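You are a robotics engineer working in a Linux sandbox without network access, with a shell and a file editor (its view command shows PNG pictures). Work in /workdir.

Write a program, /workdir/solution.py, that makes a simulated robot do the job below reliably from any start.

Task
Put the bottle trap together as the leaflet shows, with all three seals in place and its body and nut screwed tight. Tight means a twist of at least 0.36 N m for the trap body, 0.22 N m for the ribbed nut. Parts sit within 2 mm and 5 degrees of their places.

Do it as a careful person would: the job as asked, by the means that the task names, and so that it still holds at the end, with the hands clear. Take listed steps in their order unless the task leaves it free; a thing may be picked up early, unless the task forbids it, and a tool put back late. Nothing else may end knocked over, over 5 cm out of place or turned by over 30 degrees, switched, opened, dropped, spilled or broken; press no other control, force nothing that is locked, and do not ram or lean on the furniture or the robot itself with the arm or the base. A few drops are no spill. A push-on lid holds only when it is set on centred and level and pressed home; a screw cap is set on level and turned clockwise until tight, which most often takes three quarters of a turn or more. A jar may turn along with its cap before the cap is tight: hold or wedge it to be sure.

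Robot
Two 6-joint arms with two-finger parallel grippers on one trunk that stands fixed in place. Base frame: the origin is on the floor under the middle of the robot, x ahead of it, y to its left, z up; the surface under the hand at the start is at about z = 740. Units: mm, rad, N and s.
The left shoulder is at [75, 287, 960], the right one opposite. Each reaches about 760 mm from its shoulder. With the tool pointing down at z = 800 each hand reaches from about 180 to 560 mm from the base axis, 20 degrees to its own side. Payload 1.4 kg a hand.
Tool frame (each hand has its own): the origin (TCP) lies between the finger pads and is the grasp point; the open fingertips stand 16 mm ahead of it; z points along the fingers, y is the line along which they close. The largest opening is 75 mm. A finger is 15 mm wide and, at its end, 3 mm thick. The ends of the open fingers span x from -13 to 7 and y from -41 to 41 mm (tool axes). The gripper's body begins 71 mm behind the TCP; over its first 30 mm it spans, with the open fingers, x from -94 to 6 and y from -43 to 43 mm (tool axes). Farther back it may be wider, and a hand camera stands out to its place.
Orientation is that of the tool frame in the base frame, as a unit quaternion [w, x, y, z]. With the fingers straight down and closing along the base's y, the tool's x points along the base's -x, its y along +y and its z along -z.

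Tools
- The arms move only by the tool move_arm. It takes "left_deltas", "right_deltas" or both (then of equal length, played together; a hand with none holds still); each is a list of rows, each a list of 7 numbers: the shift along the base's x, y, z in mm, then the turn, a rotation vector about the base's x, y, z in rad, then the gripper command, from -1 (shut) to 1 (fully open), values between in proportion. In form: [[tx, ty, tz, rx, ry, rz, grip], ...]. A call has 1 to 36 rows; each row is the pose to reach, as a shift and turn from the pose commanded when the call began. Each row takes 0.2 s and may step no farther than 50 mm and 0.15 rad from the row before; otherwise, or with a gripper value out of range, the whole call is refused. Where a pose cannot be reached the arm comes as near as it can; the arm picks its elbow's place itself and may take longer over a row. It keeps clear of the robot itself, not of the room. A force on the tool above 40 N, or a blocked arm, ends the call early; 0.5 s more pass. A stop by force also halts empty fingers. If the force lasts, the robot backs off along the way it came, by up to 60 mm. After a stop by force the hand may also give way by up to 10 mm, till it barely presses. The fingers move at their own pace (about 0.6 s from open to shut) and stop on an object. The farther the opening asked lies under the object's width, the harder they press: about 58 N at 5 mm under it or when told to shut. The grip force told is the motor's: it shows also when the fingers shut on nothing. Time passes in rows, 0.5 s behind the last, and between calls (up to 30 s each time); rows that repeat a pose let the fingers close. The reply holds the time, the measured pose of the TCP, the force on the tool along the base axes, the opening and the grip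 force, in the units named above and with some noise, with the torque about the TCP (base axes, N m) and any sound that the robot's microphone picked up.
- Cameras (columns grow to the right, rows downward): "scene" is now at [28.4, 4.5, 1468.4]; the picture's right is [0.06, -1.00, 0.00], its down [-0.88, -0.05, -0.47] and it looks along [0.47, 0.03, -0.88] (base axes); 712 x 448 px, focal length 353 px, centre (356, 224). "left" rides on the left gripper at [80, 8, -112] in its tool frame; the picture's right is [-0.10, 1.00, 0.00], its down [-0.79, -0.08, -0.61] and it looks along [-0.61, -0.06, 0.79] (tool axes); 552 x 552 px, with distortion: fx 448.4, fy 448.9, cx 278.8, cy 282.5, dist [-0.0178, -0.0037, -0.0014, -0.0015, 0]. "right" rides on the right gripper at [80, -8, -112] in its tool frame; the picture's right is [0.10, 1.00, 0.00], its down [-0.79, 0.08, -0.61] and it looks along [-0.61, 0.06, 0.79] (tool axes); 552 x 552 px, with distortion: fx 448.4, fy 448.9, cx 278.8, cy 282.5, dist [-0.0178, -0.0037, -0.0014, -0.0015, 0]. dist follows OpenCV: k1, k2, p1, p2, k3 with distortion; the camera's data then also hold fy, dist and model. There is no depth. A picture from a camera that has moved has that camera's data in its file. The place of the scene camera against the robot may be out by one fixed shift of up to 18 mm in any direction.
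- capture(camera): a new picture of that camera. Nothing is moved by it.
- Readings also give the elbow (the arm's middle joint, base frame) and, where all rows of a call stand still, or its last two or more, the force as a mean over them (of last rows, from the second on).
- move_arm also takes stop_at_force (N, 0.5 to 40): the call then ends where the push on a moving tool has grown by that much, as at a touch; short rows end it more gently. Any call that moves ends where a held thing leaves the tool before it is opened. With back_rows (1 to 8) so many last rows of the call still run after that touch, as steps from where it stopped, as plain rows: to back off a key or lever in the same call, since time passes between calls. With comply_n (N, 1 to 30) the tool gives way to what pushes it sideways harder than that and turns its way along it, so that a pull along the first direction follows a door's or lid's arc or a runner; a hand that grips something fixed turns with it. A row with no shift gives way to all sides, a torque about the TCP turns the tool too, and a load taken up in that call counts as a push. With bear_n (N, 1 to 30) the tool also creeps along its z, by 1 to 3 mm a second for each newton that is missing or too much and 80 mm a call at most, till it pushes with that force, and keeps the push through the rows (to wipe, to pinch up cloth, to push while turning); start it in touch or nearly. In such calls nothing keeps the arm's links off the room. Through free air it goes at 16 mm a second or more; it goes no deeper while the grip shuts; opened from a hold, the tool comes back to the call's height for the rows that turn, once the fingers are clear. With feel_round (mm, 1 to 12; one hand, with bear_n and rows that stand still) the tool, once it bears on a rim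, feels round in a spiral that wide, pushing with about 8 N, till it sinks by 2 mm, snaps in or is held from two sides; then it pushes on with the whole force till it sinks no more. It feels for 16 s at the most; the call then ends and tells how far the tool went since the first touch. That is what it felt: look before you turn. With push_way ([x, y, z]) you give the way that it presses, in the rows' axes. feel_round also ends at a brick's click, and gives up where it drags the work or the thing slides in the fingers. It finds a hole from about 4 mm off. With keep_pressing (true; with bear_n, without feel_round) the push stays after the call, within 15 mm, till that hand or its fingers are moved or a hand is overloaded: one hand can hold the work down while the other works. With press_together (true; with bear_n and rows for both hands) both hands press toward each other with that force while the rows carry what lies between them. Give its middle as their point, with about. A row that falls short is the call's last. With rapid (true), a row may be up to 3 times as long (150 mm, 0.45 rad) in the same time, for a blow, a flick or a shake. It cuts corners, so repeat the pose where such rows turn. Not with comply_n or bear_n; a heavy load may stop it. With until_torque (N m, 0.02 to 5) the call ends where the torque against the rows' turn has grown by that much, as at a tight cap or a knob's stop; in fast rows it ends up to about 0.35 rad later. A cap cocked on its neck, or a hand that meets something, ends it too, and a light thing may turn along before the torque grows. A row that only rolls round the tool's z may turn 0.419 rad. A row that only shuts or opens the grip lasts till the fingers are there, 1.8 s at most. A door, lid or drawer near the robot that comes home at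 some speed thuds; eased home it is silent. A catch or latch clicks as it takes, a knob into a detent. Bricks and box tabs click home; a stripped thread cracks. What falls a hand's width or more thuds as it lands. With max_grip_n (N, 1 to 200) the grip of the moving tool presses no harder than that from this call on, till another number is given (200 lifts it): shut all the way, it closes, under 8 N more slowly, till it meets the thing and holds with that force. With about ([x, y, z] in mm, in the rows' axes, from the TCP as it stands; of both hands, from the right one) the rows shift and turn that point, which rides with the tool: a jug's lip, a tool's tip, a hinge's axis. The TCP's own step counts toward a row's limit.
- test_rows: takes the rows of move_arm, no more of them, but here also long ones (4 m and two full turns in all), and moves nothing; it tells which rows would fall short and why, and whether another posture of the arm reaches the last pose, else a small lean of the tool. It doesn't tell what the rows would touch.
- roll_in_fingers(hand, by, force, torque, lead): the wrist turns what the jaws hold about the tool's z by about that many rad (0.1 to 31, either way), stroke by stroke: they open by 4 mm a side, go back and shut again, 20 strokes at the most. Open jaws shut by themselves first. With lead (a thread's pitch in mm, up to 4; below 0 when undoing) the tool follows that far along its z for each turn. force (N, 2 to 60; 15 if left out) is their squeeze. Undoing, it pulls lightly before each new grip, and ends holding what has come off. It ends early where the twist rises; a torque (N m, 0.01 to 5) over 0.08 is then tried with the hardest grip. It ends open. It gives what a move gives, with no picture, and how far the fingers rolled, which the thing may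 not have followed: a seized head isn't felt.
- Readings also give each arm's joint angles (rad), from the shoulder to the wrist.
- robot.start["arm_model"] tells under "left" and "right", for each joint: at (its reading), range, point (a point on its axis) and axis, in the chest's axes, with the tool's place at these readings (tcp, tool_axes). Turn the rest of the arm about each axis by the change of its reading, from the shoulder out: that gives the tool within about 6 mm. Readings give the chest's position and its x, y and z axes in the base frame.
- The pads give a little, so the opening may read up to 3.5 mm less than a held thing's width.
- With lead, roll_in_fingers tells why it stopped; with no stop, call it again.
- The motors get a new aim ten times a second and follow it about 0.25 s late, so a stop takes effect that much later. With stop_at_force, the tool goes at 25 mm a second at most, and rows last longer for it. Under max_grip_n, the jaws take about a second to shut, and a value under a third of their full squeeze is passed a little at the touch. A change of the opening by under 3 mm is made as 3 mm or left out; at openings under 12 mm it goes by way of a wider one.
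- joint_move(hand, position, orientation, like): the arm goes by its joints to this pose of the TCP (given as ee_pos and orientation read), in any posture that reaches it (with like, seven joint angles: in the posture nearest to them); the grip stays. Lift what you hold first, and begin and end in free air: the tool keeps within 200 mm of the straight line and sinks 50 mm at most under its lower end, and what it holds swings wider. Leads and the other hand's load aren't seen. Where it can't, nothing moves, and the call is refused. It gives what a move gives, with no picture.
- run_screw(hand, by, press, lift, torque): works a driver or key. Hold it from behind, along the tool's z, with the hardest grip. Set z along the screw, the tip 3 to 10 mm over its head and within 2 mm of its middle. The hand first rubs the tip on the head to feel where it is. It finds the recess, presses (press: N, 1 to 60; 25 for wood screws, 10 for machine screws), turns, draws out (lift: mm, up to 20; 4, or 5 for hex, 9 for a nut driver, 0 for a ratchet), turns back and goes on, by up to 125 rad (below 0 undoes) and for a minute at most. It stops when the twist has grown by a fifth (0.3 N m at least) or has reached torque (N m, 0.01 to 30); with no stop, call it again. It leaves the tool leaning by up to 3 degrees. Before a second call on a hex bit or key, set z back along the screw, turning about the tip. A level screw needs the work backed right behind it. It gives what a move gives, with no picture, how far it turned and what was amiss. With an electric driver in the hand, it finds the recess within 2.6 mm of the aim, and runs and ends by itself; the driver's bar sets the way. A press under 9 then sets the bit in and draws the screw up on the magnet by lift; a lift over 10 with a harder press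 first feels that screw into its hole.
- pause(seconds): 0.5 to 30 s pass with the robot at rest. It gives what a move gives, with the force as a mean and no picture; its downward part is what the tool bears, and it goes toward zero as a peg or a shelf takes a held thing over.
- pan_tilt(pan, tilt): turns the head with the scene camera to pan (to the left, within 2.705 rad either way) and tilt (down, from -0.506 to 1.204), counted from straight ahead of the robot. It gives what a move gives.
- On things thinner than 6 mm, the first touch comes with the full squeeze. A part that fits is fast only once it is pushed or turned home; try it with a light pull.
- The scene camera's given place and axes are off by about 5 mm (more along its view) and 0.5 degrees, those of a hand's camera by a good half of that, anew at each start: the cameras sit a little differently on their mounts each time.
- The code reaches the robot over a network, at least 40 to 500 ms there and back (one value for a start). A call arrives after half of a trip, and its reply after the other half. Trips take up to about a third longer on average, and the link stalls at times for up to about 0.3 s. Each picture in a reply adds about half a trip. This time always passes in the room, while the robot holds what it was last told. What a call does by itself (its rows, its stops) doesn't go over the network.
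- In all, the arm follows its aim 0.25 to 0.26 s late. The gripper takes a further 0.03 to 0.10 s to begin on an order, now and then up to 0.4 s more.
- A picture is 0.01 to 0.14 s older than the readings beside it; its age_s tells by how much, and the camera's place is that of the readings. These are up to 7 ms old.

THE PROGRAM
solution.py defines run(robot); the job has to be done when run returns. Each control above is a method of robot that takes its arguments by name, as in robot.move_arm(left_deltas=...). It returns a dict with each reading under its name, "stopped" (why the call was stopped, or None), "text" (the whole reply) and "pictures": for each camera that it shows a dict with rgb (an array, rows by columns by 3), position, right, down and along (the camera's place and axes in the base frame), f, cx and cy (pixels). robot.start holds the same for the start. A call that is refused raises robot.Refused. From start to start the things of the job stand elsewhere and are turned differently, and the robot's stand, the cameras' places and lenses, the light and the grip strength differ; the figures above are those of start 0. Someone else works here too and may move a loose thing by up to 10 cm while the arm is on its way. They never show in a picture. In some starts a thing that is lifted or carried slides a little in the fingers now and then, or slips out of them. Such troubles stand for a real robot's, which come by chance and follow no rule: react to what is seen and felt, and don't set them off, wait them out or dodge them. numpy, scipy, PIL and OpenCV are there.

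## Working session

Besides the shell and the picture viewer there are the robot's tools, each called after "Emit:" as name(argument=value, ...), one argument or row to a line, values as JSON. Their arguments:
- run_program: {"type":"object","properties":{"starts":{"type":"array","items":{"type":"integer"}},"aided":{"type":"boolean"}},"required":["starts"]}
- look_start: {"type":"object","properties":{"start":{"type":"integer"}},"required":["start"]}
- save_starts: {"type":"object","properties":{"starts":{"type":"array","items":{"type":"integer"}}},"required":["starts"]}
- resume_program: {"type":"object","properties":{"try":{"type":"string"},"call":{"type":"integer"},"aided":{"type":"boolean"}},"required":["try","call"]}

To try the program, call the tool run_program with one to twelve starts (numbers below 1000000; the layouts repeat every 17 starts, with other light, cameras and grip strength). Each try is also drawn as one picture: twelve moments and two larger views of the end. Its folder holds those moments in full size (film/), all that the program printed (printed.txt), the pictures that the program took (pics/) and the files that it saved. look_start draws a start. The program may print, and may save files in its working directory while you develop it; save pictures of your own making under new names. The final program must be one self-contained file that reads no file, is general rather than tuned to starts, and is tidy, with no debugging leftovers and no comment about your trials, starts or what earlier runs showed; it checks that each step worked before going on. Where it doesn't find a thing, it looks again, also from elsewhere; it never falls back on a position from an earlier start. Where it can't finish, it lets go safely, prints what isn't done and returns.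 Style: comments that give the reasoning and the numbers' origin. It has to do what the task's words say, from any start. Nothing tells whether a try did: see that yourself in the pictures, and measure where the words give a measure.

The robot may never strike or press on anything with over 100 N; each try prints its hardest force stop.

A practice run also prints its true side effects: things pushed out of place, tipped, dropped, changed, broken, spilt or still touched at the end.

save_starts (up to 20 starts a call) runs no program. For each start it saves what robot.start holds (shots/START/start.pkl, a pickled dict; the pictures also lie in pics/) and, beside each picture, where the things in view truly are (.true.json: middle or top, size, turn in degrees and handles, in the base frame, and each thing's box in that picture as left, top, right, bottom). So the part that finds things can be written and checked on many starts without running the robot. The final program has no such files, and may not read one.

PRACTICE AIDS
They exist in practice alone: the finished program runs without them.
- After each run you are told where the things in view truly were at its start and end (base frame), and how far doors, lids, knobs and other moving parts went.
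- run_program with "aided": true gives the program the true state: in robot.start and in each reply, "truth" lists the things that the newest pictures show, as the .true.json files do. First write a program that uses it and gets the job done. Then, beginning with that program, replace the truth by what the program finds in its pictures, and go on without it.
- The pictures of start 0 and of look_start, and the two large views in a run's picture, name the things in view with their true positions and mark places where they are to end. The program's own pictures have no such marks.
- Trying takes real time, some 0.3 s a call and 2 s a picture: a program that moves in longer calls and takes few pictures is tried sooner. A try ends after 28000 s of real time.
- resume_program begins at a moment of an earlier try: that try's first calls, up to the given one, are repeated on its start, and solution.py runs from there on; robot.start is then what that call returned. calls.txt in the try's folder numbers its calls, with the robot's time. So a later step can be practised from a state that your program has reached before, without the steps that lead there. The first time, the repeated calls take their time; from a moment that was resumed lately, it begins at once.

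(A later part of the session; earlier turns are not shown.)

```bash
cd /workdir; cat src/f_rig.py
```

```text
# ---------------------------------------------------------------------------------------------------------------
# Moving and looking.

class Dropped(Stuck):
    """A held thing has left the fingers."""


def paced(q, poses, shift, angle):
    """Rows along a fine path of joint angles, with steps up to shift (mm) and angle (rad), easing in and out."""
    steps = np.array([gap(a, b) for a, b in zip(poses[:-1], poses[1:])])
    way = np.r_[0, np.cumsum(np.maximum(np.linalg.norm(steps[:, :3], axis=1) / shift,
                                        np.linalg.norm(steps[:, 3:], axis=1) / angle) + 1e-6)]
    count, speeds = 1, np.zeros(1)
    while speeds.sum() < way[-1]:
        k = np.arange(count)  # no step under 2 mm: the arm does not answer to very small ones
        speeds, count = np.clip(np.minimum((k + 1) / 2.5, (count - k - 0.5) / 3), min(1, 2.2 / shift), 1), count + 1
    marks = np.cumsum(speeds) / speeds.sum() * way[-1]
    return np.stack([np.interp(marks, way, column) for column in q.T], axis=1)


class Rig:
    """The robot with what it knows of itself and of the room."""
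    PLATE = (-300, -410, 0), (170, 410, 895)  # the plate that carries the arms, and the trunk below it
    POLE = (-20, -50, 0), (90, 50, 1500)      # the head's mast
    WALL = 505.0                              # along the board from its middle, the wall is never nearer

    def __init__(self, robot):
        self.robot, self.world = robot, Filter()
        self.hands = [Hand(self.world, name, robot.start) for name in ("left", "right")]
        self.eyes = {hand.name: hand.eye for hand in self.hands}
        self.eyes["scene"] = Frame(self.world, GROUND, np.eye(4), np.zeros((6, 6)))
        self.board, self.leaflet = Thing(self.world, "board", BOARD), Thing(self.world, "leaflet", LEAFLET)
        self.parts = {name: Thing(self.world, name, shape) for name, shape in PARTS.items()}

    def other(self, hand):
        return self.hands[hand is self.hands[0]]

    def carried(self, hand):
        return [part for part in self.parts.values() if part.known and part.root().parent is hand]

    def cargo(self, hand):
        """Points on what the hand carries, in tool axes."""
        return np.vstack([np.zeros((0, 3))] + [moved(inv(hand.pose()) @ part.pose(), part.shape.skin)
                                               for part in self.carried(hand)])

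    # -- Room

    def distance(self, points, but=()):
        """From points to the furniture, the robot's stand and the things that lie about."""
        near = [points[..., 2] - TABLE, box_distance(points, *self.PLATE), box_distance(points, *self.POLE)]
        if self.board.known:
            near.append(self.WALL - moved(inv(self.board.pose()), points)[..., 0])
        near = np.min(near, axis=0)
        for thing in [self.board, self.leaflet, *self.parts.values()]:
            if thing.known and thing not in but and thing.root().parent is GROUND:
                local = moved(inv(thing.pose()), points)
                # Only points that can come nearer than 40 mm matter.
                close = (local[..., 2] < 55 if thing is self.board else local[..., 1] > -90 if thing is self.leaflet
                         else np.sum(local ** 2, axis=-1) < (thing.shape.reach + 90) ** 2)
                near[close] = np.minimum(near[close], thing.shape.distance(local[close]))
        return near

    def clearance(self, hand, q, opening=None, cargo=np.zeros((0, 3)), but=()):
        centres, radii = hand.balls(q, hand.opening if opening is None else opening, cargo)
        return (self.distance(centres, but) - radii).min(axis=-1)

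    def gaps_to_other(self, hand, centres, radii):
        """From balls of one arm to the other arm as it stands."""
        other = self.other(hand)
        theirs, large = other.balls(other.q, other.opening, self.cargo(other))
        squares = np.sum(centres ** 2, axis=-1)[..., None] + np.sum(theirs ** 2, axis=-1) - 2 * centres @ theirs.T
        return (np.sqrt(np.maximum(squares, 0)) - large).min(axis=-1) - radii

    def apart(self, hand, q):
        return self.gaps_to_other(hand, *hand.balls(q, hand.opening, self.cargo(hand))).min(axis=-1)

    # -- Moving

    def take_reply(self, reply):
        for hand in self.hands:
            hand.read(reply)
        self.reply = reply

    def drive(self, aims, **options):
        """Send rows of joint aims ({hand: rows}) as tool poses. Returns why it stopped early, if it did."""
        count = max(len(rows) for rows in aims.values())
        aims = {hand: np.vstack([rows] + [rows[-1]] * (count - len(rows))) for hand, rows in aims.items()}
        for part in np.array_split(np.arange(count), -(-count // 36)):
            deltas = {}
            for hand, rows in aims.items():
                start, spin, deltas[hand.name + "_deltas"] = hand.kin.forward(hand.aim)[0], np.zeros(3), []
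                for T in hand.kin.forward(rows[part])[0]:
                    short = Rotation.from_matrix(T[:3, :3] @ start[:3, :3].T).as_rotvec()
                    spin = min(short, short - 2 * np.pi * unit(short), key=lambda v: np.linalg.norm(v - spin))
                    deltas[hand.name + "_deltas"].append(np.r_[T[:3, 3] - start[:3, 3], spin, hand.grip].tolist())
            self.take_reply(self.robot.move_arm(**deltas, **options))
            stopped = self.reply["stopped"] or ("out of reach" in self.reply["text"] and "out of reach")
            for hand, rows in aims.items():
                hand.aim = hand.q if stopped else rows[part[-1]]
            if stopped:
                return stopped

    def follow(self, paths, shift=42.0, angle=0.135, free=True, **options):
        """Move along fine paths of joint angles ({hand: path}). Each joint's aim leads it by what friction holds
        it back, and by a trim for the load, which is learnt from how the moves through free air end."""
        aims = {}
        for hand, path in paths.items():
            rows, aims[hand] = paced(path, hand.kin.forward(path)[0], shift, angle), []
            for step, row in zip(np.diff(np.vstack([hand.q, rows]), axis=0), rows):
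                hand.way = np.clip(hand.way + step / (0.15 * DEG), -1, 1)
                aims[hand].append(row + hand.trim + hand.way * hand.FRICTION)
        stopped = self.drive(aims, **options)
        if stopped:
            raise Stuck(stopped)
        for hand, path in paths.items():
            if free:
                hand.trim = np.clip(0.9 * hand.trim + (0.2 if shift > 20 else 0.3) * (path[-1] - hand.q), -DEG, DEG)

    def line(self, hand, *goals):
        """Joint angles along straight lines through these true tool poses."""
        ends = [hand.pose(), *goals]
        path = hand.solve(np.array([between(a, b, share) for a, b in zip(ends[:-1], ends[1:])
                                    for share in np.linspace(0, 1, 12)]))
        if hand.kin.leeway(path[1:]).min() < min(-0.02, hand.kin.leeway(hand.q) - 0.01):
            raise Stuck("a straight move leaves the reach of the arm")
        return path

    def glide(self, hand, *goals, speed=60.0, **options):
        self.follow({hand: self.line(hand, *goals)}, shift=speed * 0.2, angle=min(0.13, speed * 0.002), **options)

    def route(self, hand, goal):
        """A smooth path to these joint angles that keeps clear of everything, or None. It is a Bezier curve in
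        joint space; its inner points are the ends raised, and then scattered more and more."""
        cargo, random = self.cargo(hand), np.random.default_rng(0)
        t = np.linspace(0, 1, 41)[:, None]
        weights = np.hstack([(1 - t) ** 3, 3 * t * (1 - t) ** 2, 3 * t * t * (1 - t), t ** 3])
        ends = np.array([hand.q, goal])
        ups = np.array([np.linalg.lstsq(hand.kin.jacobian(q) * np.r_[1, 1, 1, 50, 50, 50][:, None], np.r_[Z, 0, 0, 0],
                                        rcond=None)[0] for q in ends])
        for scatter in (0, 0.15, 0.3, 0.5, 0.7):
            heights = np.array([(a, b) for a in (0, 60, 130, 220) for b in (0, 60, 130, 220)])
            inner = ends + np.diff(ends, axis=0) * [[1], [-1]] * (heights[..., None] == 0) / 3 + heights[..., None] * ups
            inner = np.repeat(inner, 3 if scatter else 1, axis=0)
            inner = inner + scatter * random.standard_normal(inner.shape)
            paths = weights @ np.concatenate([np.tile(hand.q, (len(inner), 1, 1)), inner,
                                              np.tile(goal, (len(inner), 1, 1))], axis=1)
            paths = paths[hand.kin.leeway(paths).min(axis=1) >= min(0.02, hand.kin.leeway(ends).min() - 0.005)]
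            for path in paths[np.argsort(np.linalg.norm(np.diff(paths, axis=1), axis=2).sum(axis=1))]:
                # 25 mm to spare on the way, for the arm cuts corners; near its ends no less than it has there.
                centres, radii = hand.balls(path, max(hand.opening, 37.5 * (hand.grip + 1)), cargo)
                have = np.minimum(self.distance(centres) - radii, self.gaps_to_other(hand, centres, radii) - 15)
                need = np.min([np.minimum(have[k], 12) - 1 + 0.12 * np.linalg.norm(centres - centres[k], axis=-1)
                               for k in (0, -1)], axis=0)
                if (have >= np.minimum(need, 25)).all():
                    return path

    def travel(self, hand, goal, then=()):
        """Go to these joint angles; the other arm gives way if it would hinder that or the poses to follow."""
        other, needs = self.other(hand), np.array([goal, *(hand.solve(T) for T in then)])
        path = self.route(hand, goal) if self.apart(hand, needs).min() > 40 else None
        if path is None:
            self.park(other)
            path = self.route(hand, goal)
        if path is None:
            raise Stuck("no free way for the %s arm" % hand.name)
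        self.follow({hand: path})

    def park(self, *hands):
        """Move arms out to their own sides, where they hide nothing from the head."""
        paths = {}
        for hand in hands:
            goal = hand.solve(pose([250, hand.side * (350 + 30 * hand.side), 990], DOWN))
            if np.abs(goal - hand.q).max() > 0.1:
                paths[hand] = self.route(hand, goal)
                if paths[hand] is None:
                    raise Stuck("no free way for the %s arm" % hand.name)
        if paths:
            self.follow(paths)

    def relax(self, hand):
        """Aim the joints where they are, so that the arm does not spring when it is let go."""
        hand.way = np.zeros(6)
        self.drive({hand: np.array([hand.q + hand.trim] * 2)})

    def fingers(self, hand, opening, **options):
        hand.grip = float(np.clip(opening / 37.5 - 1, -1, 1))
        return self.drive({hand: hand.aim[None]}, **options)

    def lean(self, hand, T, force, rows=4, torque=(0, 0, 0), **options):
        """Press with this force, the tool being at pose T. The joints are springs, so each is aimed as far
        beyond as its share of the force takes; a straight line beyond would also push sideways."""
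        q = hand.solve(T)
        aim = q + hand.kin.jacobian(q).T @ np.r_[np.array(force) / 1000, torque] / hand.STIFFNESS
        shares = np.linspace(0, 1, rows + 1)[1:, None]
        return self.drive({hand: np.vstack([hand.aim + shares * (aim - hand.aim), aim, aim])}, **options)

    # -- Looking

    def picture(self, camera):
        picture = Picture(self.robot.capture(camera=camera)["pictures"][camera])
        picture.camera, picture.eye = camera, self.eyes[camera]
        return picture

    def mask(self, picture):
        view = inv(picture.eye.pose())
        for hand in self.hands:
            gripper, links = hand.hulls()
            for points in gripper + ([] if hand.name == picture.camera else links):
                picture.cover(moved(view, points), 4)

    def blockers(self, picture, but):
        view = inv(picture.eye.pose())
        return [(part.shape, view @ part.pose()) for part in self.parts.values() if part.known and part is not but]

    def measure(self, picture, thing, least=0.35):
        """Fit a thing to the picture and take that in. Returns its quality, or None if it is not in view."""
        prior, spread = self.world.expect(thing, picture.eye)
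        # No fit is trusted beyond 0.2 mm and 0.25 degrees: the outlines are not better than that.
        floor = spread_of(0.2, 0.1 if thing is self.board else 0.25)
        fit = match(picture, thing.shape, prior, spread + floor, self.blockers(picture, thing))
        if fit.count < 20 or fit.share < 0.15:
            return None
        if fit.quality < least or fit.surprise > 25:
            return 0.0
        self.world.observe(thing, picture.eye, fit.pose, fit.info, fit.pull, floor)
        return fit.quality

    def look(self, camera, *things):
        """Take a picture and measure the board, these things, and the others that are in view."""
        picture = self.picture(camera)
        self.mask(picture)
        rest = [part for part in self.parts.values() if part.known and part not in things]
        return {thing: self.measure(picture, thing, 0.35 if thing not in rest else 0.5)
                for thing in [self.board, *things, *rest]}

    def calibrate_mounts(self):
        """The fingers in the first pictures tell where each camera sits on its hand."""
        for hand in self.hands:
            prior, spread = self.world.expect(hand, hand.eye)
            fit = match(Picture(self.robot.start["pictures"][hand.name]), Fingers(hand.opening), prior, spread)
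            if fit.quality > 0.5:
                self.world.observe(hand, hand.eye, fit.pose, fit.info, fit.pull, spread_of(0.3, 0.2))
```

```bash
cd /workdir; cat src/g_find.py src/h_hands.py
```

```text
# ---------------------------------------------------------------------------------------------------------------
# Finding things whose places are not known.

def yaws(count):
    return [turn(Z * 2 * np.pi * k / count) for k in range(count)]


def level_spread(T, across, height, tilt, yaw):
    """A spread given in level axes at T's origin, as one in T's own axes."""
    R = np.kron(np.eye(2), T[:3, :3].T)
    return R @ spread_of((across, across, height), (tilt, tilt, yaw)) @ R.T


def sweep(picture, view, shape, start, offsets):
    """Slide a shape's edges from pose start over these level offsets. Returns the best score and its pose."""
    outline = Outline(picture, shape, view @ start, cropped=False)
    few = slice(None, None, len(outline.pixels) // 70 + 1)
    if len(outline.pixels) < 12:
        return 0.0, start
    pixels = outline.pixels[few] + np.moveaxis(outline.flow[few, :, :3] @ (offsets @ start[:3, :3]).T, 2, 0)
    scores = picture.support(pixels, outline.inward[few], outline.paints[few]).mean(axis=1)
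    return float(scores.max()), pose(offsets[scores.argmax()]) @ start


def grid(half_x, half_y, step):
    xs, ys = (np.arange(-(half // step), half // step + 1) * step for half in (half_x, half_y))
    return np.array([(x, y, 0.0) for x in xs for y in ys])


class Finder(Rig):
    RAY = unit(np.array([0, -0.27, 1]))  # in a hand's picture, the direction that its fingers leave freest

    def viewpoint(self, hand, target, distance, wish, keep_off=None):
        """Joint angles from which the hand's camera sees the target, from about the direction wished."""
        cameras = [pose(target, around @ turn(Y * (np.pi - slant * DEG)) @ roll) @ pose(-distance * Z, swing(self.RAY, Z))
                   for around in yaws(16) for slant in (12, 25, 38, 50, 62, 74) for roll in yaws(12)]
        cameras = np.array(cameras)
        q = hand.solve(cameras @ inv(hand.eye.local))
        leeway = hand.kin.leeway(q)
        q, eyes, leeway = q[leeway > 0.03], cameras[leeway > 0.03, :3, 3], leeway[leeway > 0.03]
        room = self.clearance(hand, q, cargo=self.cargo(hand))
        if keep_off is not None:
            room = np.minimum(room, keep_off(q))
        sight = target + np.linspace(55 / distance, 0.6, 8)[:, None, None] * (eyes - target)
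        score = (unit(eyes - target) @ unit(wish) + np.minimum(leeway, 0.2) + np.minimum(room, 40) / 200
                 - 0.04 * np.linalg.norm(q - hand.q, axis=1) + np.minimum(self.distance(sight).min(axis=0), 25) / 50)
        if not (room > 20).any():
            raise Stuck("the %s camera cannot be brought there" % hand.name)
        return q[np.argmax(np.where(room > 20, score, -np.inf))]

    def overview(self, pan=0.0):
        """A picture from the head, with the arms out of the way."""
        self.park(*self.hands)
        self.take_reply(self.robot.pan_tilt(pan=pan, tilt=1.1))
        data = self.robot.capture(camera="scene")["pictures"]["scene"]
        # The task gives this camera's place as off by up to 18 + 5 mm and half a degree.
        self.eyes["scene"].reset(GROUND, camera_pose(data), spread_of(10, 0.5))
        picture = Picture(data)
        picture.camera, picture.eye = "scene", self.eyes["scene"]
        self.mask(picture)
        return picture

    def adopt(self, picture, thing, starts, spread):
        """Take the best fit from these poses, with a loose prior, as the thing's place."""
        view = inv(picture.eye.pose())
        fit = max((match(picture, thing.shape, view @ T, spread) for T in starts), key=lambda fit: fit.quality)
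        if fit.quality > 0.3:
            found = picture.eye.pose() @ fit.pose
            thing.reset(GROUND, pose(np.r_[found[:2, 3], starts[0][2, 3]], swing(found[:3, 2], Z) @ found[:3, :3]), spread)
            self.world.observe(thing, picture.eye, fit.pose, fit.info, fit.pull, spread_of(1, 0.3))
            thing.known = True

    def find_board(self, picture):
        """The board is the large brown patch. The rails tell which way round it lies."""
        camera = picture.eye.pose()
        tint = np.log((picture.rgb[..., 0] + 8) / (picture.rgb[..., 2] + 8))
        brown = cv2.morphologyEx(np.uint8(tint - np.median(tint) > 0.3), cv2.MORPH_OPEN, np.ones((3, 3)))
        v, u = np.nonzero(brown)
        rays = np.c_[(np.c_[u, v] - picture.centre) / picture.f, np.ones(len(u))] @ camera[:3, :3].T
        points = camera[:3, 3] + rays * (BOARD_TOP - camera[2, 3]) / rays[:, 2:]
        labels = cv2.connectedComponents(brown)[1][v, u]
        near = np.hypot(points[:, 0] - 400, points[:, 1]) < 350  # where both arms can work
        if near.sum() > 1000:
            patch = np.float32(points[labels == np.bincount(labels[near]).argmax(), :2])
            middle, (width, height), degrees = cv2.minAreaRect(patch)
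            starts = [pose((*middle, BOARD_TOP), turn(Z * (degrees + 90 * (width < height) + flip) * DEG))
                      for flip in (0, 180)]
            self.adopt(picture, self.board, starts, spread_of((14, 14, 0.1), (0.03, 0.03, 1.5)))

    def find_leaflet(self, picture):
        """It stands behind the board, about facing it."""
        view = inv(picture.eye.pose())
        tries = [sweep(picture, view, LEAFLET, self.board.pose() @ pose((x, y, TABLE - BOARD_TOP), turn(Z * yaw * DEG)),
                       grid(30, 30, 5)) for x in range(-120, 121, 60) for y in (190, 250, 310) for yaw in range(-18, 19, 2)]
        best = max(tries, key=lambda found: found[0])[1]
        self.adopt(picture, self.leaflet, [best], spread_of((8, 8, 0.5), (0.5, 0.1, 1.5)))

    def floor_under(self, point):
        inside = box_distance(moved(inv(self.board.pose()), point)[..., :2], -BOARD.HALF, BOARD.HALF) < 0
        return np.where(inside, BOARD_TOP, TABLE)

    def attitudes(self, part):
        """Lists of ways in which the part may lie, the likeliest first."""
        quarter, half = turn(X * np.pi / 2), turn(X * np.pi)
        if part.name == "body":
            return [[R @ quarter @ side for R in yaws(24) for side in yaws(2)], yaws(18), [R @ half for R in yaws(18)]]
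        leaning = [R @ turn(X * 18 * DEG) for R in yaws(6)]  # with one side on the board's edge or a rail
        lying = [R @ quarter for R in yaws(24)]
        if part.name in ("tube", "pipe"):
            return [[np.eye(3)], lying, [half]]
        return [[np.eye(3)], leaning, [half] + [R @ half for R in leaning] + (lying if part.shape.paint == "plain" else [])]

    def search(self, picture, part, turns, near=None):
        """The best places for a part in a picture, as (score, pose, Fit), best first."""
        view = inv(picture.eye.pose())
        tiles = moved(self.board.pose(), grid(360, 200, 90) + 10 * Y)
        if near is not None:
            tiles = near + grid(100, 100, 90)
        pixels = picture.project(moved(view, tiles))
        tiles = tiles[np.all((pixels > -30) & (pixels < picture.size + 30), axis=1)]
        found = []
        for tile in tiles:
            for R in turns:
                height = self.floor_under(tile) - (part.shape.skin @ R[2]).min()
                found.append(sweep(picture.coarse(), view, part.shape, pose((*tile[:2], height), R), grid(45, 45, 5)))
        chosen, blockers = [], self.blockers(picture, part)
        for score, T in sorted(found, key=lambda hit: -hit[0]):
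            taken = [other for other in self.parts.values() if other.known and other is not part
                     and np.linalg.norm((other.pose() - T)[:3, 3]) < 25]
            if len(chosen) < 5 and not taken and self.distance(T[None, :3, 3], self.parts.values())[0] > 0 and not any(
                    np.linalg.norm((T - other)[:3, 3]) < 15 and T[:3, 2] @ other[:3, 2] > 0.9 for other in chosen):
                chosen.append(T)
        fits = [match(picture, part.shape, view @ T, level_spread(T, 4, 5, 5, 5), blockers) for T in chosen]
        return sorted(((fit.quality * min(1, fit.share / 0.7) ** 0.5, picture.eye.pose() @ fit.pose, fit) for fit in fits),
                      key=lambda hit: -hit[0])

    def begin(self):
        """Find the board and the leaflet from the head."""
        self.calibrate_mounts()
        for pan in (0.0, 0.3, -0.3):
            picture = self.overview(pan)
            if not self.board.known:
                self.find_board(picture)
            if self.board.known and not self.leaflet.known:
                self.find_leaflet(picture)
            if self.leaflet.known:
                return picture
        raise Stuck("the board and its leaflet were not found")

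    def tour(self):
        """Pictures of the board and its margins, sector by sector, each from the nearer hand."""
        for x, y in ((210, -90), (210, 90), (0, 90), (0, -100), (-210, -90), (-210, 90)):
            target = moved(self.board.pose(), np.array([x, y, 10.0]))
            hand = self.hands[bool(target[1] < 0)]
            self.travel(hand, self.viewpoint(hand, target, 340, Z - 0.3 * X))
            picture = self.picture(hand.name)
            self.mask(picture)
            if self.measure(picture, self.board, 0.3):
                yield picture


# ---------------------------------------------------------------------------------------------------------------
# Picking up and setting down.

class Grasp:
    """How the fingers take a part: they close across its axis, their lowest corner at height tip on it."""
    ROLLS, TILTS = np.arange(24) * 15 * DEG, np.arange(-6, 7) * 15 * DEG

    def __init__(self, tip, width, force, wall=0.0, play=14.0):
        self.tip, self.width, self.force, self.wall = tip, width, force, wall
        self.opening = min(75.0, width + play)

    def poses(self, tilt):
        """The tool's poses in the part's axes, all round it. The pads' ends are 14 mm squares, 9 mm ahead of the TCP."""
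        height = self.tip + 7 * (abs(np.sin(tilt)) + abs(np.cos(tilt)))
        return np.array([pose(rotation=turn(Z * roll)) @ pose((0, side, height), turn(Y * tilt) @ DOWN) @ pose(-9 * Z)
                         for side in {self.wall, -self.wall} for roll in self.ROLLS])


GRASPS = {
    "cup": Grasp(5.0, 60.0, 20),
    "seal": Grasp(-3.0, 3.4, 20, wall=28.35),
    "body": Grasp(28.0, 44.6, 50, play=20),
    "tube": Grasp(41.0, 37.6, 30, play=20),
    "cone": Grasp(0.0, 5.5, 20, wall=19.25),
    "nut": Grasp(-4.0, 53.0, 30),
    "pipe": Grasp(28.0, 48.0, 30, play=18),
    "washer": Grasp(-2.5, 6.6, 20, wall=17.1, play=12),
}


class Handler(Finder):
    def ease(self, hand, poses, opening, cargo=np.zeros((0, 3)), but=()):
        """How well the arm can stand at these poses: 1 with all the room and leeway wished, under 0 not at all.
        The farther a spot of the arm is from the fingertips, the less surely its place is known."""
        q = hand.solve(poses)
        ease = np.minimum(hand.kin.leeway(q) / 0.25, 1)
        able = ease > 0
        if able.any():
            centres, radii = hand.balls(q[able], opening, cargo)
            far = np.linalg.norm(centres - (poses[able] @ [0, 0, 14, 1])[:, None, :3], axis=-1) - opening / 2
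            wished = 3 + 0.15 * np.clip(far, 0, 200)
            ease[able] = np.minimum(ease[able], ((self.distance(centres, but) - radii) / wished).min(axis=-1) - 0.25)
        return ease

    def ease_of_grasps(self, hand, part, T, tilt, lift):
        """For the part at pose T: the ease of coming in along the fingers, and of moving it straight up by lift."""
        grasp = GRASPS[part.name]
        poses = T @ grasp.poses(tilt)
        ease = self.ease(hand, raised(poses, 2), grasp.opening, but=[part])
        for stage in (poses @ pose(-35 * Z), raised(poses, lift)):
            able = ease > 0
            if able.any():
                ease[able] = np.minimum(ease[able], self.ease(hand, stage[able], grasp.opening, but=[part]))
        return ease

    def settle(self, hand, T, tolerance=0.6, tries=4, back=Z):
        """Go to pose T. Every move ends about 0.5 mm off by chance, so hop back and in till one ends near enough."""
        self.glide(hand, T)
        for _ in range(tries):
            miss = ((hand.pose() - T) @ [0, 0, 10, 1])[:3]
            self.log("settle", miss)
            if np.linalg.norm(miss * [1, 1, 0.6]) < tolerance:
                return
            self.glide(hand, pose(6 * back) @ T, T, speed=40)

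    def pick(self, hand, part, G, lift=25):
        grasp = GRASPS[part.name]
        T = part.pose() @ G
        hand.grip = grasp.opening / 37.5 - 1
        self.travel(hand, hand.solve(T @ pose(-35 * Z)), [T])
        for standoff in (22, 0):
            self.log("look", self.look(hand.name, part)[part])
            self.settle(hand, part.pose() @ G @ pose(-standoff * Z), 2.0 if standoff else 0.8, back=-T[:3, 2])
        self.fingers(hand, 0, max_grip_n=grasp.force)
        self.log("gripped", hand.opening, self.reply[hand.name + "_finger_force"])
        part.hang(hand, spread_of(1.5, 2.5))
        if lift:
            self.glide(hand, raised(hand.pose(), lift))
        self.log("held", self.look(hand.name, part)[part], gap(inv(G), part.local) / SS)

    def release(self, hand, part, parent, opening):
        self.relax(hand)
        self.fingers(hand, opening)
        part.hang(parent, spread_of(1.5, 2.5))
        self.glide(hand, hand.pose() @ pose(-35 * Z))
```

```bash
cd /workdir; for f in dev/devlib.py dev/xlib.py dev/x2.py dev/x4.py dev/rp.py dev/rd.py dev/ov.py dev/mk.sh dev/fake.py dev/off.py; do echo "#### $f"; cat $f; done
```

```text
#### dev/devlib.py

# ---- development only
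import pickle,time,os,traceback
np.set_printoptions(precision=1,suppress=True,linewidth=200)
NAMES={'trap cup':'cup','cup seal':'seal','trap body':'body','dip tube':'tube','cone washer':'cone','ribbed nut':'nut','inlet pipe':'pipe','flat washer':'washer','trap parts board':'board'}
SS=np.array([1,1,1,DEG,DEG,DEG])
def LOG(*a):
    with open('log.txt','a') as f: print(*[round(float(x),2) if isinstance(x,(float,np.floating)) else x for x in a],file=f)
class Recorder:
    def __init__(s,robot,limit=900,keep=True):
        s.r=robot; s.start=robot.start; s.n=0; s.limit=limit; s.truth={}; s.t=0; s.t0=time.time(); s.keep=keep; s.Refused=robot.Refused
        s.note('start',{},robot.start)
    def note(s,name,kw,r):
        s.t=r.get('time_s',s.t)
        for t in r.get('truth',[]):
            if t['name'] in NAMES: s.truth[NAMES[t['name']]]=dict(t,n=s.n)
        if s.keep:
            with open('replies.pkl','ab') as f: pickle.dump((name,kw,dict(r)),f)
        ex=[l for l in r.get('text','').split('\n') if l and not l.startswith(('left_','right_','chest','head','time_s','left joints','right joints'))]
        if ex and name not in('capture','start'): LOG('   TEXT',s.n,ex)
    def __getattr__(s,name):
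        if name.startswith('__') or name=='r': raise AttributeError(name)
        def call(**kw):
            s.n+=1
            if s.n>s.limit: raise SystemExit('too many calls')
            r=getattr(s.r,name)(**kw); s.note(name,kw,r); return r
        return call
def say(rig,*a): LOG('[%d %.0f/%.0f]'%(rig.robot.n,rig.robot.t,time.time()-rig.robot.t0),*a)
Rig.log=say
def truepose(n,t):
    if n=='board': return pose(t['centre'][:2]+[750],turn(Z*t['yaw']*DEG))
    R=turn(Z*t['yaw']*DEG)@turn(X*t['tilt']*DEG)
    return pose(t['centre']-13.5*R[:,0]*(n=='body'),R)
def priors(rig):
    tr=rig.robot.truth
    D=rig.board.pose()@inv(truepose('board',tr['board']))
    for n,p in rig.parts.items():
        if n in tr:
            T=D@truepose(n,tr[n]); p.reset(GROUND,T,level_spread(T,4,1 if n=='body' else .5,3 if n=='body' else .3,3)); p.known=True
def tru(rig,*names):
    say(rig,'TRUTH',*['%s %s tilt %s yaw %s @%d;'%(n,t['centre'],t['tilt'],t['yaw'],t['n']) for n in names for t in [rig.robot.truth[n]]])
_mask=Rig.mask
def _keep(self,picture):
    _mask(self,picture); self.last_picture=picture
Rig.mask=_keep
_look=Rig.look
def _looked(self,camera,*things,**kw):
    r=_look(self,camera,*things,**kw); P=self.last_picture
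    im=np.clip(P.rgb*(150/max(np.percentile(P.rgb,90),1)),0,255).astype(np.uint8); im=cv2.resize(im,None,fx=2,fy=2)
    view=inv(P.eye.pose())
    for t in [self.board,*self.parts.values()]:
        if t.known:
            for u,v in Outline(P,t.shape,view@t.pose(),self.blockers(P,t)).pixels:
                cv2.circle(im,(int(round(2*u+.5)),int(round(2*v+.5))),1,(0,255,0) if r.get(t) else (255,0,255),-1)
    cv2.imwrite('o%03d.jpg'%self.robot.n,im[:,:,::-1],[1,85])
    return r
Rig.look=_looked
def frames(rig):
    d={'ground':GROUND,'board':rig.board,'leaflet':rig.leaflet,**rig.parts}
    for h in rig.hands: d.update({h.name:h,h.name+'_base':h.base})
    d.update({k+'_eye':e for k,e in rig.eyes.items()})
    return d
def checkpoint(rig):
    F=frames(rig); name={id(v):k for k,v in F.items()}
    def pack(o): return {k:('@',name[id(v)]) if id(v) in name else v for k,v in vars(o).items() if id(v) in name or isinstance(v,(np.ndarray,float,int,bool,np.floating,np.bool_))}
    st={k:pack(o) for k,o in F.items()}; st['rig']=pack(rig)
    pickle.dump((st,rig.world.cov,rig.robot.n,rig.robot.truth),open('cp%03d.pkl'%rig.robot.n,'wb')); say(rig,'CHECKPOINT')
def restore(cls,robot,folder,call,limit=900):
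    st,cov,n,truth=pickle.load(open('/workdir/runs/%s/cp%03d.pkl'%(folder,call),'rb'))
    k=folder.split('start')[1]; first=pickle.load(open('/workdir/runs/%s/start.pkl'%folder,'rb'))
    rec=Recorder(robot,limit); rec.start=first; rec.n=n; rec.truth=truth
    pickle.dump(first,open('start.pkl','wb'))
    rig=cls(rec); F=frames(rig); F['rig']=rig
    for k,d in st.items():
        for a,v in d.items(): setattr(F[k],a,F[v[1]] if isinstance(v,tuple) else v)
    rig.world.cov=cov
    return rig
def fresh(cls,robot,limit=900):
    pickle.dump(dict(robot.start),open('start.pkl','wb'))
    return cls(Recorder(robot,limit))
#### dev/xlib.py
def best_transfer(rig,part,target,lift=25,tilts=Grasp.TILTS,hands=None):
    best=(-9,)
    for hand in hands or rig.hands:
        for tilt in tilts:
            a=rig.ease_of_grasps(hand,part,part.pose(),tilt,25)
            if a.max()<=0: continue
            b=rig.ease_of_grasps(hand,part,target,tilt,lift)
            s=min(a.max(),b.max())-.25*abs(tilt)
            if s>best[0]:
                G=GRASPS[part.name].poses(tilt)
                k=np.argmax(a+.1*hand.kin.leeway(hand.solve(part.pose()@G)))
                best=(s,hand,G[k],tilt)
    say(rig,'plan',part.name,best[0],best[1].name,best[3]/DEG)
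    return best[1],best[2]
def place_roll(rig,hand,part,target,lift,but=()):
    Ts=np.array([target@pose(rotation=R)@inv(part.local) for R in yaws(36)])
    e=np.min([rig.ease(hand,s,GRASPS[part.name].opening,but=[part,*but]) for s in (raised(Ts,3),raised(Ts,lift),Ts@pose(-35*Z))],axis=0)
    k=np.argmax(e+.1*hand.kin.leeway(hand.solve(Ts)))
    say(rig,'place ease',e[k])
    return Ts[k]
def aimed(hand,part,target):
    P=part.pose()
    return pose(target[:3,3],swing(P[:3,2],target[:3,2])@P[:3,:3])@inv(part.local)
def find_site(rig,part):
    pts=moved(rig.board.pose(),grid(230,90,10))
    room=rig.distance(pts+30*Z,but=[part,rig.board])
    others=np.min([np.linalg.norm((pts-p.pose()[:3,3])[:,:2],axis=1)-p.shape.reach for p in rig.parts.values() if p is not part and p.known],axis=0)
    fit=BOARD.fittings_distance(moved(inv(rig.board.pose()),pts))
    sc=np.minimum(others,90)+np.minimum(fit,50)*2-.3*np.maximum(np.hypot(pts[:,0]-75,np.abs(pts[:,1])-287)-280,0)-.3*np.maximum(330-pts[:,0],0)
    return pts[np.argmax(sc)]
def watch(rig,hand,target):
    other=rig.other(hand)
    cam=hand.eye.pose()[:3,3]-target
    side=unit(np.cross(Z,cam)); side*=np.sign(side[1]*other.side)
    q=rig.viewpoint(other,target,255,side+.6*Z,lambda q:rig.apart(other,q)-15)
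    rig.travel(other,q)
    return other

def both(rig,hand,a,b,tag=''):
    for c in (hand,rig.other(hand)):
        r=rig.look(c.name,a,b); D=inv(a.pose())@b.pose()
        say(rig,tag,'look',c.name,r[a],r[b],D[:3,3],D[:2,2]/DEG)
def feel(rig,hand,tag=''):
    say(rig,tag,'z',hand.pose()[2,3],'F',hand.force,'M',(hand.moment*100),'J6 lag %.1f'%((hand.aim-hand.q)[5]/DEG),'open',hand.opening)
def stroke_start(rig,hand,part):
    G=GRASPS[part.name].poses(0); e=rig.ease_of_grasps(hand,part,part.pose(),0,15); q=hand.solve(part.pose()@G)
    best=(0,0)
    for k in range(24):
        n=0
        while n<23 and e[(k-n)%24]>.15 and (n==0 or abs(q[(k-n)%24,5]-q[(k-n+1)%24,5])<1): n+=1
        best=max(best,(n,k))
    say(rig,'stroke',best,e*10)
    return G[best[1]],(best[0]-1)*15*DEG
def twist(rig,hand,axis,angle,force,step=.12,**kw):
    T=hand.pose(); n=int(abs(angle)/step)+1
    Ts=np.array([axis@pose(rotation=turn(-Z*angle*(k+1)/n))@inv(axis)@T for k in range(n)])
    q=hand.solve(Ts)
    aim=q+hand.trim+hand.kin.jacobian(q).swapaxes(1,2)@np.r_[-axis[:3,2]*force/1000,0,0,0]/hand.STIFFNESS
    return rig.drive({hand:np.vstack([aim,aim[-1:]])},**kw)
#### dev/x2.py
def best_transfer(rig,part,target,lift=25,tilts=Grasp.TILTS,hands=None):
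    best=(-9,)
    for hand in hands or rig.hands:
        for tilt in tilts:
            a=rig.ease_of_grasps(hand,part,part.pose(),tilt,25)
            if a.max()<=0: continue
            b=rig.ease_of_grasps(hand,part,target,tilt,lift)
            s=min(a.max(),b.max())-.25*abs(tilt)
            if s>best[0]:
                G=GRASPS[part.name].poses(tilt)
                k=np.argmax(a+.1*hand.kin.leeway(hand.solve(part.pose()@G)))
                best=(s,hand,G[k],tilt)
    say(rig,'plan',part.name,best[0],best[1].name,best[3]/DEG)
    return best[1],best[2]
def place_roll(rig,hand,part,target,lift,but=()):
    Ts=np.array([target@pose(rotation=R)@inv(part.local) for R in yaws(36)])
    e=np.min([rig.ease(hand,s,GRASPS[part.name].opening,but=[part,*but]) for s in (raised(Ts,3),raised(Ts,lift),Ts@pose(-35*Z))],axis=0)
    k=np.argmax(e+.1*hand.kin.leeway(hand.solve(Ts)))
    say(rig,'place ease',e[k])
    return Ts[k]
def aimed(hand,part,target):
    P=part.pose()
    return pose(target[:3,3],swing(P[:3,2],target[:3,2])@P[:3,:3])@inv(part.local)
def find_site(rig,part):
    pts=moved(rig.board.pose(),grid(230,90,10))
    room=rig.distance(pts+30*Z,but=[part,rig.board])
    others=np.min([np.linalg.norm((pts-p.pose()[:3,3])[:,:2],axis=1)-p.shape.reach for p in rig.parts.values() if p is not part and p.known],axis=0)
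    fit=BOARD.fittings_distance(moved(inv(rig.board.pose()),pts))
    sc=np.minimum(others,90)+np.minimum(fit,50)*2-.3*np.maximum(np.hypot(pts[:,0]-75,np.abs(pts[:,1])-287)-280,0)-.3*np.maximum(330-pts[:,0],0)
    return pts[np.argmax(sc)]
def watch(rig,hand,target):
    other=rig.other(hand)
    cam=hand.eye.pose()[:3,3]-target
    side=unit(np.cross(Z,cam)); side*=np.sign(side[1]*other.side)
    q=rig.viewpoint(other,target,255,side+.6*Z,lambda q:rig.apart(other,q)-15)
    rig.travel(other,q)
    return other
def run(robot):
    rig=fresh(Handler,robot,200)
    try:
        rig.begin()
        pics=list(rig.tour())
        priors(rig)
        cup,seal=rig.parts['cup'],rig.parts['seal']
        site=find_site(rig,cup); say(rig,'site',site,moved(inv(rig.board.pose()),site)); tru(rig,'cup')
        target=pose(site+27*Z)
        hand,G=best_transfer(rig,cup,target)
        rig.pick(hand,cup,G); tru(rig,'cup')
        T=place_roll(rig,hand,cup,target,25)
        rig.travel(hand,hand.solve(raised(T,25)),[T])
        say(rig,'look',rig.look(hand.name,cup)[cup])
        for h in (5,0):
            rig.glide(hand,raised(aimed(hand,cup,target),h-1),free=h>0)
        rig.release(hand,cup,GROUND,75)
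        say(rig,'look',rig.look(hand.name,cup)[cup],cup.pose()[:3,3],cup.pose()[:3,2]*57); tru(rig,'cup')
        checkpoint(rig)
        target=cup.pose()@pose(31*Z)
        hand,G=best_transfer(rig,seal,target)
        rig.pick(hand,seal,G); tru(rig,'seal')
        T=place_roll(rig,hand,seal,target,25)
        rig.travel(hand,hand.solve(raised(T,20)),[T])
        o=watch(rig,hand,target[:3,3])
        for h in (6,0):
            for c in (hand,o):
                r=rig.look(c.name,cup,seal); say(rig,'look',c.name,r[cup],r[seal],gap(cup.pose(),seal.pose())[:3])
            T=aimed(hand,seal,cup.pose()@pose((31+h)*Z))
            rig.settle(hand,T,.5 if h<1 else 1,6)
        checkpoint(rig)
        for c in (hand,o):
            r=rig.look(c.name,cup,seal); say(rig,'look',c.name,r[cup],r[seal],gap(cup.pose(),seal.pose())[:3])
        tru(rig,'cup','seal')
        rig.release(hand,seal,cup,14)
        seal.doubt(spread_of((1,1,8),(6,6,0)))
        for c in (hand,o):
            r=rig.look(c.name,cup,seal); say(rig,'look',c.name,r[cup],r[seal],gap(cup.pose(),seal.pose())[:3])
        tru(rig,'cup','seal')
        checkpoint(rig)
    except Exception:
        print(traceback.format_exc()[-900:])
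#### dev/x4.py
def run(robot):
    rig=restore(Handler,robot,'014_start13',64,200)
    try:
        P=rig.parts; cup,seal,body=P['cup'],P['seal'],P['body']; L,R=rig.hands
        cup.doubt(spread_of((4,4,0),0)); seal.reset(cup,pose(17.4*Z),spread_of(.4,.5))
        both(rig,L,cup,seal)
        target=cup.pose()@pose(68*Z)
        hand,G=best_transfer(rig,body,target)
        rig.pick(hand,body,G,40); tru(rig,'body')
        T=place_roll(rig,hand,body,target,25)
        rig.travel(hand,hand.solve(raised(T,20)),[T])
        o=watch(rig,hand,cup.pose()[:3,3]+45*Z)
        for h in (10,4):
            both(rig,hand,cup,body)
            rig.settle(hand,aimed(hand,body,cup.pose()@pose((68+h)*Z)),.6 if h<5 else 1.5)
        both(rig,hand,cup,body); tru(rig,'cup','body')
        checkpoint(rig)
        for h in (-3,-9,-15,-21):
            rig.glide(hand,aimed(hand,body,cup.pose()@pose((68+h)*Z)),speed=30,free=False); feel(rig,hand,h)
            say(rig,(inv(cup.pose())@body.pose())[:3,3])
            if hand.force[2]>4: break
        body.doubt(spread_of(1,1.5)); cup.doubt(spread_of((1,1,0),0))
        both(rig,hand,cup,body); tru(rig,'cup','body')
        rig.release(hand,body,cup,65); cup.doubt(spread_of((1,1,0),0))
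        both(rig,hand,cup,body); tru(rig,'cup','body')
        checkpoint(rig)
    except Exception:
        print(traceback.format_exc()[-900:])
#### dev/rp.py
# offline: replay the replies of a run
import glob,pickle,sys,time
for _f in sorted(glob.glob('/workdir/src/*.py'))+['/workdir/dev/devlib.py']: exec(compile(open(_f).read(),_f,'exec'))
def LOG(*a): print(*[round(float(x),2) if isinstance(x,(float,np.floating)) else x for x in a])
def replies(p):
    f=open('/workdir/runs/%s/replies.pkl'%p,'rb'); L=[]
    while True:
        try: L.append(pickle.load(f))
        except EOFError: return L
class Replay:
    class Refused(Exception): pass
    def __init__(s,run): s.L=replies(run); s.start=s.L[0][2]; s.k=0
    def __getattr__(s,name):
        def call(**kw):
            s.k+=1
            assert s.L[s.k][0]==name,(s.k,name,s.L[s.k][0])
            return s.L[s.k][2]
        return call
def sheet(ims,n,name):
    ims=list(ims)
    while len(ims)%n: ims.append(ims[0]*0)
    cv2.imwrite('/workdir/pics/'+name,np.vstack([np.hstack(ims[i:i+n]) for i in range(0,len(ims),n)])[:,:,::-1].astype(np.uint8))
Rig.look=_look
#### dev/rd.py
exec(open('/workdir/dev/rp.py').read())
run,h,a,b=sys.argv[1],sys.argv[2],int(sys.argv[3]),int(sys.argv[4])
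L=replies(run); off=int(sys.argv[5]) if len(sys.argv)>5 else 0
for k,(n,kw,r) in enumerate(L):
    k+=off
    if a<=k<=b and h+'_ee_pos' in r:
        d=kw.get(h+'_deltas')
        print(k,n[:5],'%.1f'%r['time_s'],len(d) if d else '',np.array(d[-1][:3]) if d else '',r[h+'_ee_pos'],'F',r[h+'_ft_force'],'M',r[h+'_moment'],r[h+'_grip_width'],r[h+'_finger_force'],r['stopped'] or '')
#### dev/ov.py
import sys,cv2,numpy as np
# ov.py run n1 n2 ... [crop] : sheet of overlays
run=sys.argv[1]; ims=[]
for a in sys.argv[2:]:
    n,*c=a.split(':'); im=cv2.imread(f'/workdir/runs/{run}/o{int(n):03d}.jpg')
    if c:
        x,y,w=map(int,c[0].split(',')); im=im[y:y+w,x:x+w]
    im=cv2.resize(im,(500,500),interpolation=cv2.INTER_AREA); cv2.putText(im,n,(5,20),0,.7,(0,255,255),2); ims.append(im)
while len(ims)%3 and len(ims)>3: ims.append(ims[0]*0)
cv2.imwrite('/workdir/pics/a.png',np.vstack([np.hstack(ims[i:i+3]) for i in range(0,len(ims),3)]))
#### dev/mk.sh
#!/bin/bash
# build solution.py from the sources plus an experiment
cd /workdir; cat src/*.py dev/devlib.py "$@" > solution.py; python -c "import ast;ast.parse(open('solution.py').read())"
#### dev/fake.py
# a kinematic stand-in for the robot: no pictures beyond the start's
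import pickle
class Fake:
    class Refused(Exception): pass
    def __init__(s,k):
        s.start=pickle.load(open(f'/workdir/shots/{k}/start.pkl','rb')); s.last=dict(s.start)
        s.kin={h:Kinematics(s.start['arm_model'][h],np.array([0,0,960.])) for h in('left','right')}
        s.cmd={h:s.kin[h].forward(np.array(s.start[h+'_joint angles'])[JOINTS])[0] for h in s.kin}; s.t=0
    def move_arm(s,**kw):
        s.last=dict(s.last,stopped=None,text='')
        for h in s.kin:
            if h+'_deltas' in kw:
                rows=np.array(kw[h+'_deltas']); assert len(rows)<=36
                d=np.diff(np.vstack([np.zeros(7),rows]),axis=0)
                assert np.linalg.norm(d[:,:3],axis=1).max()<=50
                Rs=[np.eye(3)]+[turn(r[3:6]) for r in rows]
                assert max(np.linalg.norm(turn_of(b@a.T)) for a,b in zip(Rs,Rs[1:]))<.15
                T=s.cmd[h]; s.cmd[h]=pose(T[:3,3]+rows[-1,:3],Rs[-1]@T[:3,:3])
                q=np.zeros(7); q[JOINTS]=s.kin[h].inverse(s.cmd[h]); s.last[h+'_joint angles']=q.tolist(); n=len(rows)
                s.last[h+'_grip_width']=37.5*(rows[-1,6]+1)
        s.t+=n*.2+.9; s.last['time_s']=s.t
        return s.last
    def pan_tilt(s,**kw): return s.last
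    def capture(s,camera): return {'pictures':{camera:s.start['pictures'][camera]}}
#### dev/off.py
import sys,pickle,glob,time
exec(''.join(open(f'/workdir/src/{n}.py').read() for n in ('a_head','b_shapes','c_vision')))
np.set_printoptions(precision=2,suppress=True,linewidth=170)
NAMES={'trap cup':'cup','cup seal':'seal','trap body':'body','dip tube':'tube','cone washer':'cone','ribbed nut':'nut','inlet pipe':'pipe','flat washer':'washer','trap parts board':'board'}
def q2R(q): return Rotation.from_quat([q[1],q[2],q[3],q[0]]).as_matrix()
def camT(p): return pose(p['position'],Rotation.from_matrix(np.c_[p['right'],p['down'],p['along']]).as_matrix())
def mount(h):
    s=1 if h=='left' else -1
    return pose([80,8*s,-112],Rotation.from_matrix(np.array([[-.1*s,1,0],[-.79,-.08*s,-.61],[-.61,-.06*s,.79]]).T).as_matrix())
def load(f):
    d=pickle.load(open(f,'rb')); c=list(d['pictures'])[0]; p=d['pictures'][c]
    P=Picture(p); P.cam=c; P.T=camT(p); P.state=d['state']; P.raw=p['rgb']; P.file=f
    P.truth={NAMES[t['name']]:t for t in d.get('truth',[]) if t['name'] in NAMES}
    if c!='scene':
        [P.cover(moved(inv(mount(c)),g),8) for g in Fingers(P.state[c+'_grip_width']).corners()]
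        P.q=np.array(P.state[c+'_joint angles'])[[0,1,3,4,5,6]]
    return P
def truepose(n,t):
    if n=='board': return pose(t['centre'][:2]+[750],turn(Z*t['yaw']*DEG))
    if n=='body':
        R=turn(Z*t['yaw']*DEG)@turn(X*t['tilt']*DEG); return pose(t['centre']-13.5*R[:,0],R)
    return pose(t['centre'],turn(Z*t['yaw']*DEG)@turn(X*t['tilt']*DEG))
def adj(T):
    A=np.zeros((6,6)); R=T[:3,:3]; A[:3,:3]=A[3:,3:]=R; A[:3,3:]=np.cross(T[:3,3],R.T).T; return A
def draw(im,o,k=1,w=None,off=(0,0),col=(0,255,0)):
    for i,(u,v) in enumerate(o.pixels):
        c=col if w is None or w[i]>.4 else (255,0,255)
        cv2.circle(im,(int(round((u-off[0]+.5)*k-.5)),int(round((v-off[1]+.5)*k-.5))),0 if k<2 else 1,c,-1)
def sheet(ims,n,name):
    ims=list(ims)
    while len(ims)%n: ims.append(ims[0]*0)
    cv2.imwrite('/workdir/pics/'+name,np.vstack([np.hstack(ims[i:i+n]) for i in range(0,len(ims),n)])[:,:,::-1].astype(np.uint8))
exec(open('/workdir/src/d_arm.py').read())
_s=pickle.load(open('/workdir/shots/0/start.pkl','rb'))
KIN={h:Kinematics(_s['arm_model'][h],np.array([0,0,960.])) for h in ('left','right')}
```

```bash
cd /workdir; cat runs/016_start13/log.txt; python dev/ov.py 016_start13 71 75 78 79 87 88 93 94 99
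```

```text
[65 107/2]  look left 0.61 0.8 [-0.2  0.  17.3] [ 0.2 -0.1]
[66 107/4]  look right 0.58 0.63 [-0.2  0.1 16.9] [ 0.8 -1.1]
[66 107/4] plan body 0.72 left 60.0
[69 116/16] look 0.43
[70 118/20] settle [ 0.7  1.2 -1. ]
[71 118/21] look 0.44
[72 121/24] settle [ 0.  -0.4  0. ]
[73 122/29] gripped 43.8 53.8
[75 124/36] held 0.45 [-0.9 -0.6 -2.7  0.1  1.5 -1.2]
[75 124/36] TRUTH body [563.0, 287.0, 810.0] tilt 92 yaw -39.0 @75;
[75 124/36] place ease 0.99
[78 134/62]  look left 0.64 0.0 [-0.3  0.7 84.6] [ 0.9 -1. ]
[79 134/65]  look right 0.64 0.0 [-0.3  0.8 84.6] [ 1.  -0.9]
[80 137/69] settle [-0.6 -0.5 -1.8]
[81 137/71]  look left 0.56 0.0 [-0.3 -0.6 76.3] [ 0.3 -0.2]
[82 137/74]  look right 0.62 0.0 [-0.3 -0.5 76.3] [ 0.4 -0.1]
[83 139/77] settle [-0.7 -1.5 -0.7]
[84 141/81] settle [ 0.2  0.6 -0.6]
[85 142/85] settle [-0.4  0.7 -0.4]
[86 144/88] settle [-0.5  0.1 -0. ]
[87 144/90]  look left 0.6 0.0 [-0.5  0.3 72.1] [ 0.1 -0.4]
[88 144/92]  look right 0.64 0.0 [-0.5  0.4 72.1] [ 0.1 -0.3]
[88 144/92] TRUTH cup [362.0, 331.0, 777.0] tilt 0 yaw -40.0 @88; body [374.0, 331.0, 851.0] tilt 2 yaw -3.0 @88;
[88 144/92] CHECKPOINT
[89 147/95] -3 z 888.91 F [ 0.  -0.7  2.2] M [ 4.  1. -5.] J6 lag -0.0 open 43.8
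[89 147/95] [ 0.9 -1.2 66.6]
[90 148/98] -9 z 886.12 F [-0.1  0.3  3. ] M [ 8.  2. -6.] J6 lag 0.4 open 43.8
[90 148/98] [ 0.7 -1.3 63.8]
[91 150/103] -15 z 885.71 F [-0.5 -0.6  3.7] M [19.  4. -8.] J6 lag -0.1 open 43.8
[91 150/103] [ 2.6 -1.9 63.5]
[92 151/106] -21 z 885.33 F [0.5 2.4 6.3] M [24.  8. -3.] J6 lag -0.1 open 43.8
[92 151/106] [ 4.5 -1.7 63.4]
[93 151/108]  look left 0.0 0.47 [ 2.8 -0.1 64.9] [1.4 0.4]
[94 151/111]  look right 0.67 0.0 [-1.   1.  64.9] [1.4 0.4]
[94 151/111] TRUTH cup [363.0, 327.0, 777.0] tilt 1 yaw -37.0 @94; body [377.0, 328.0, 843.0] tilt 1 yaw 0.0 @94;
[98 157/119]  look left 0.68 0.45 [-1.9  1.2 65.3] [ 1.9 -0.8]
[99 157/120]  look right 0.69 0.0 [-2.   1.2 65.3] [ 1.9 -0.8]
[99 157/120] TRUTH cup [363.0, 326.0, 777.0] tilt 0 yaw -37.0 @99; body [376.0, 326.0, 842.0] tilt 0 yaw 1.0 @99;
[99 157/120] CHECKPOINT
```

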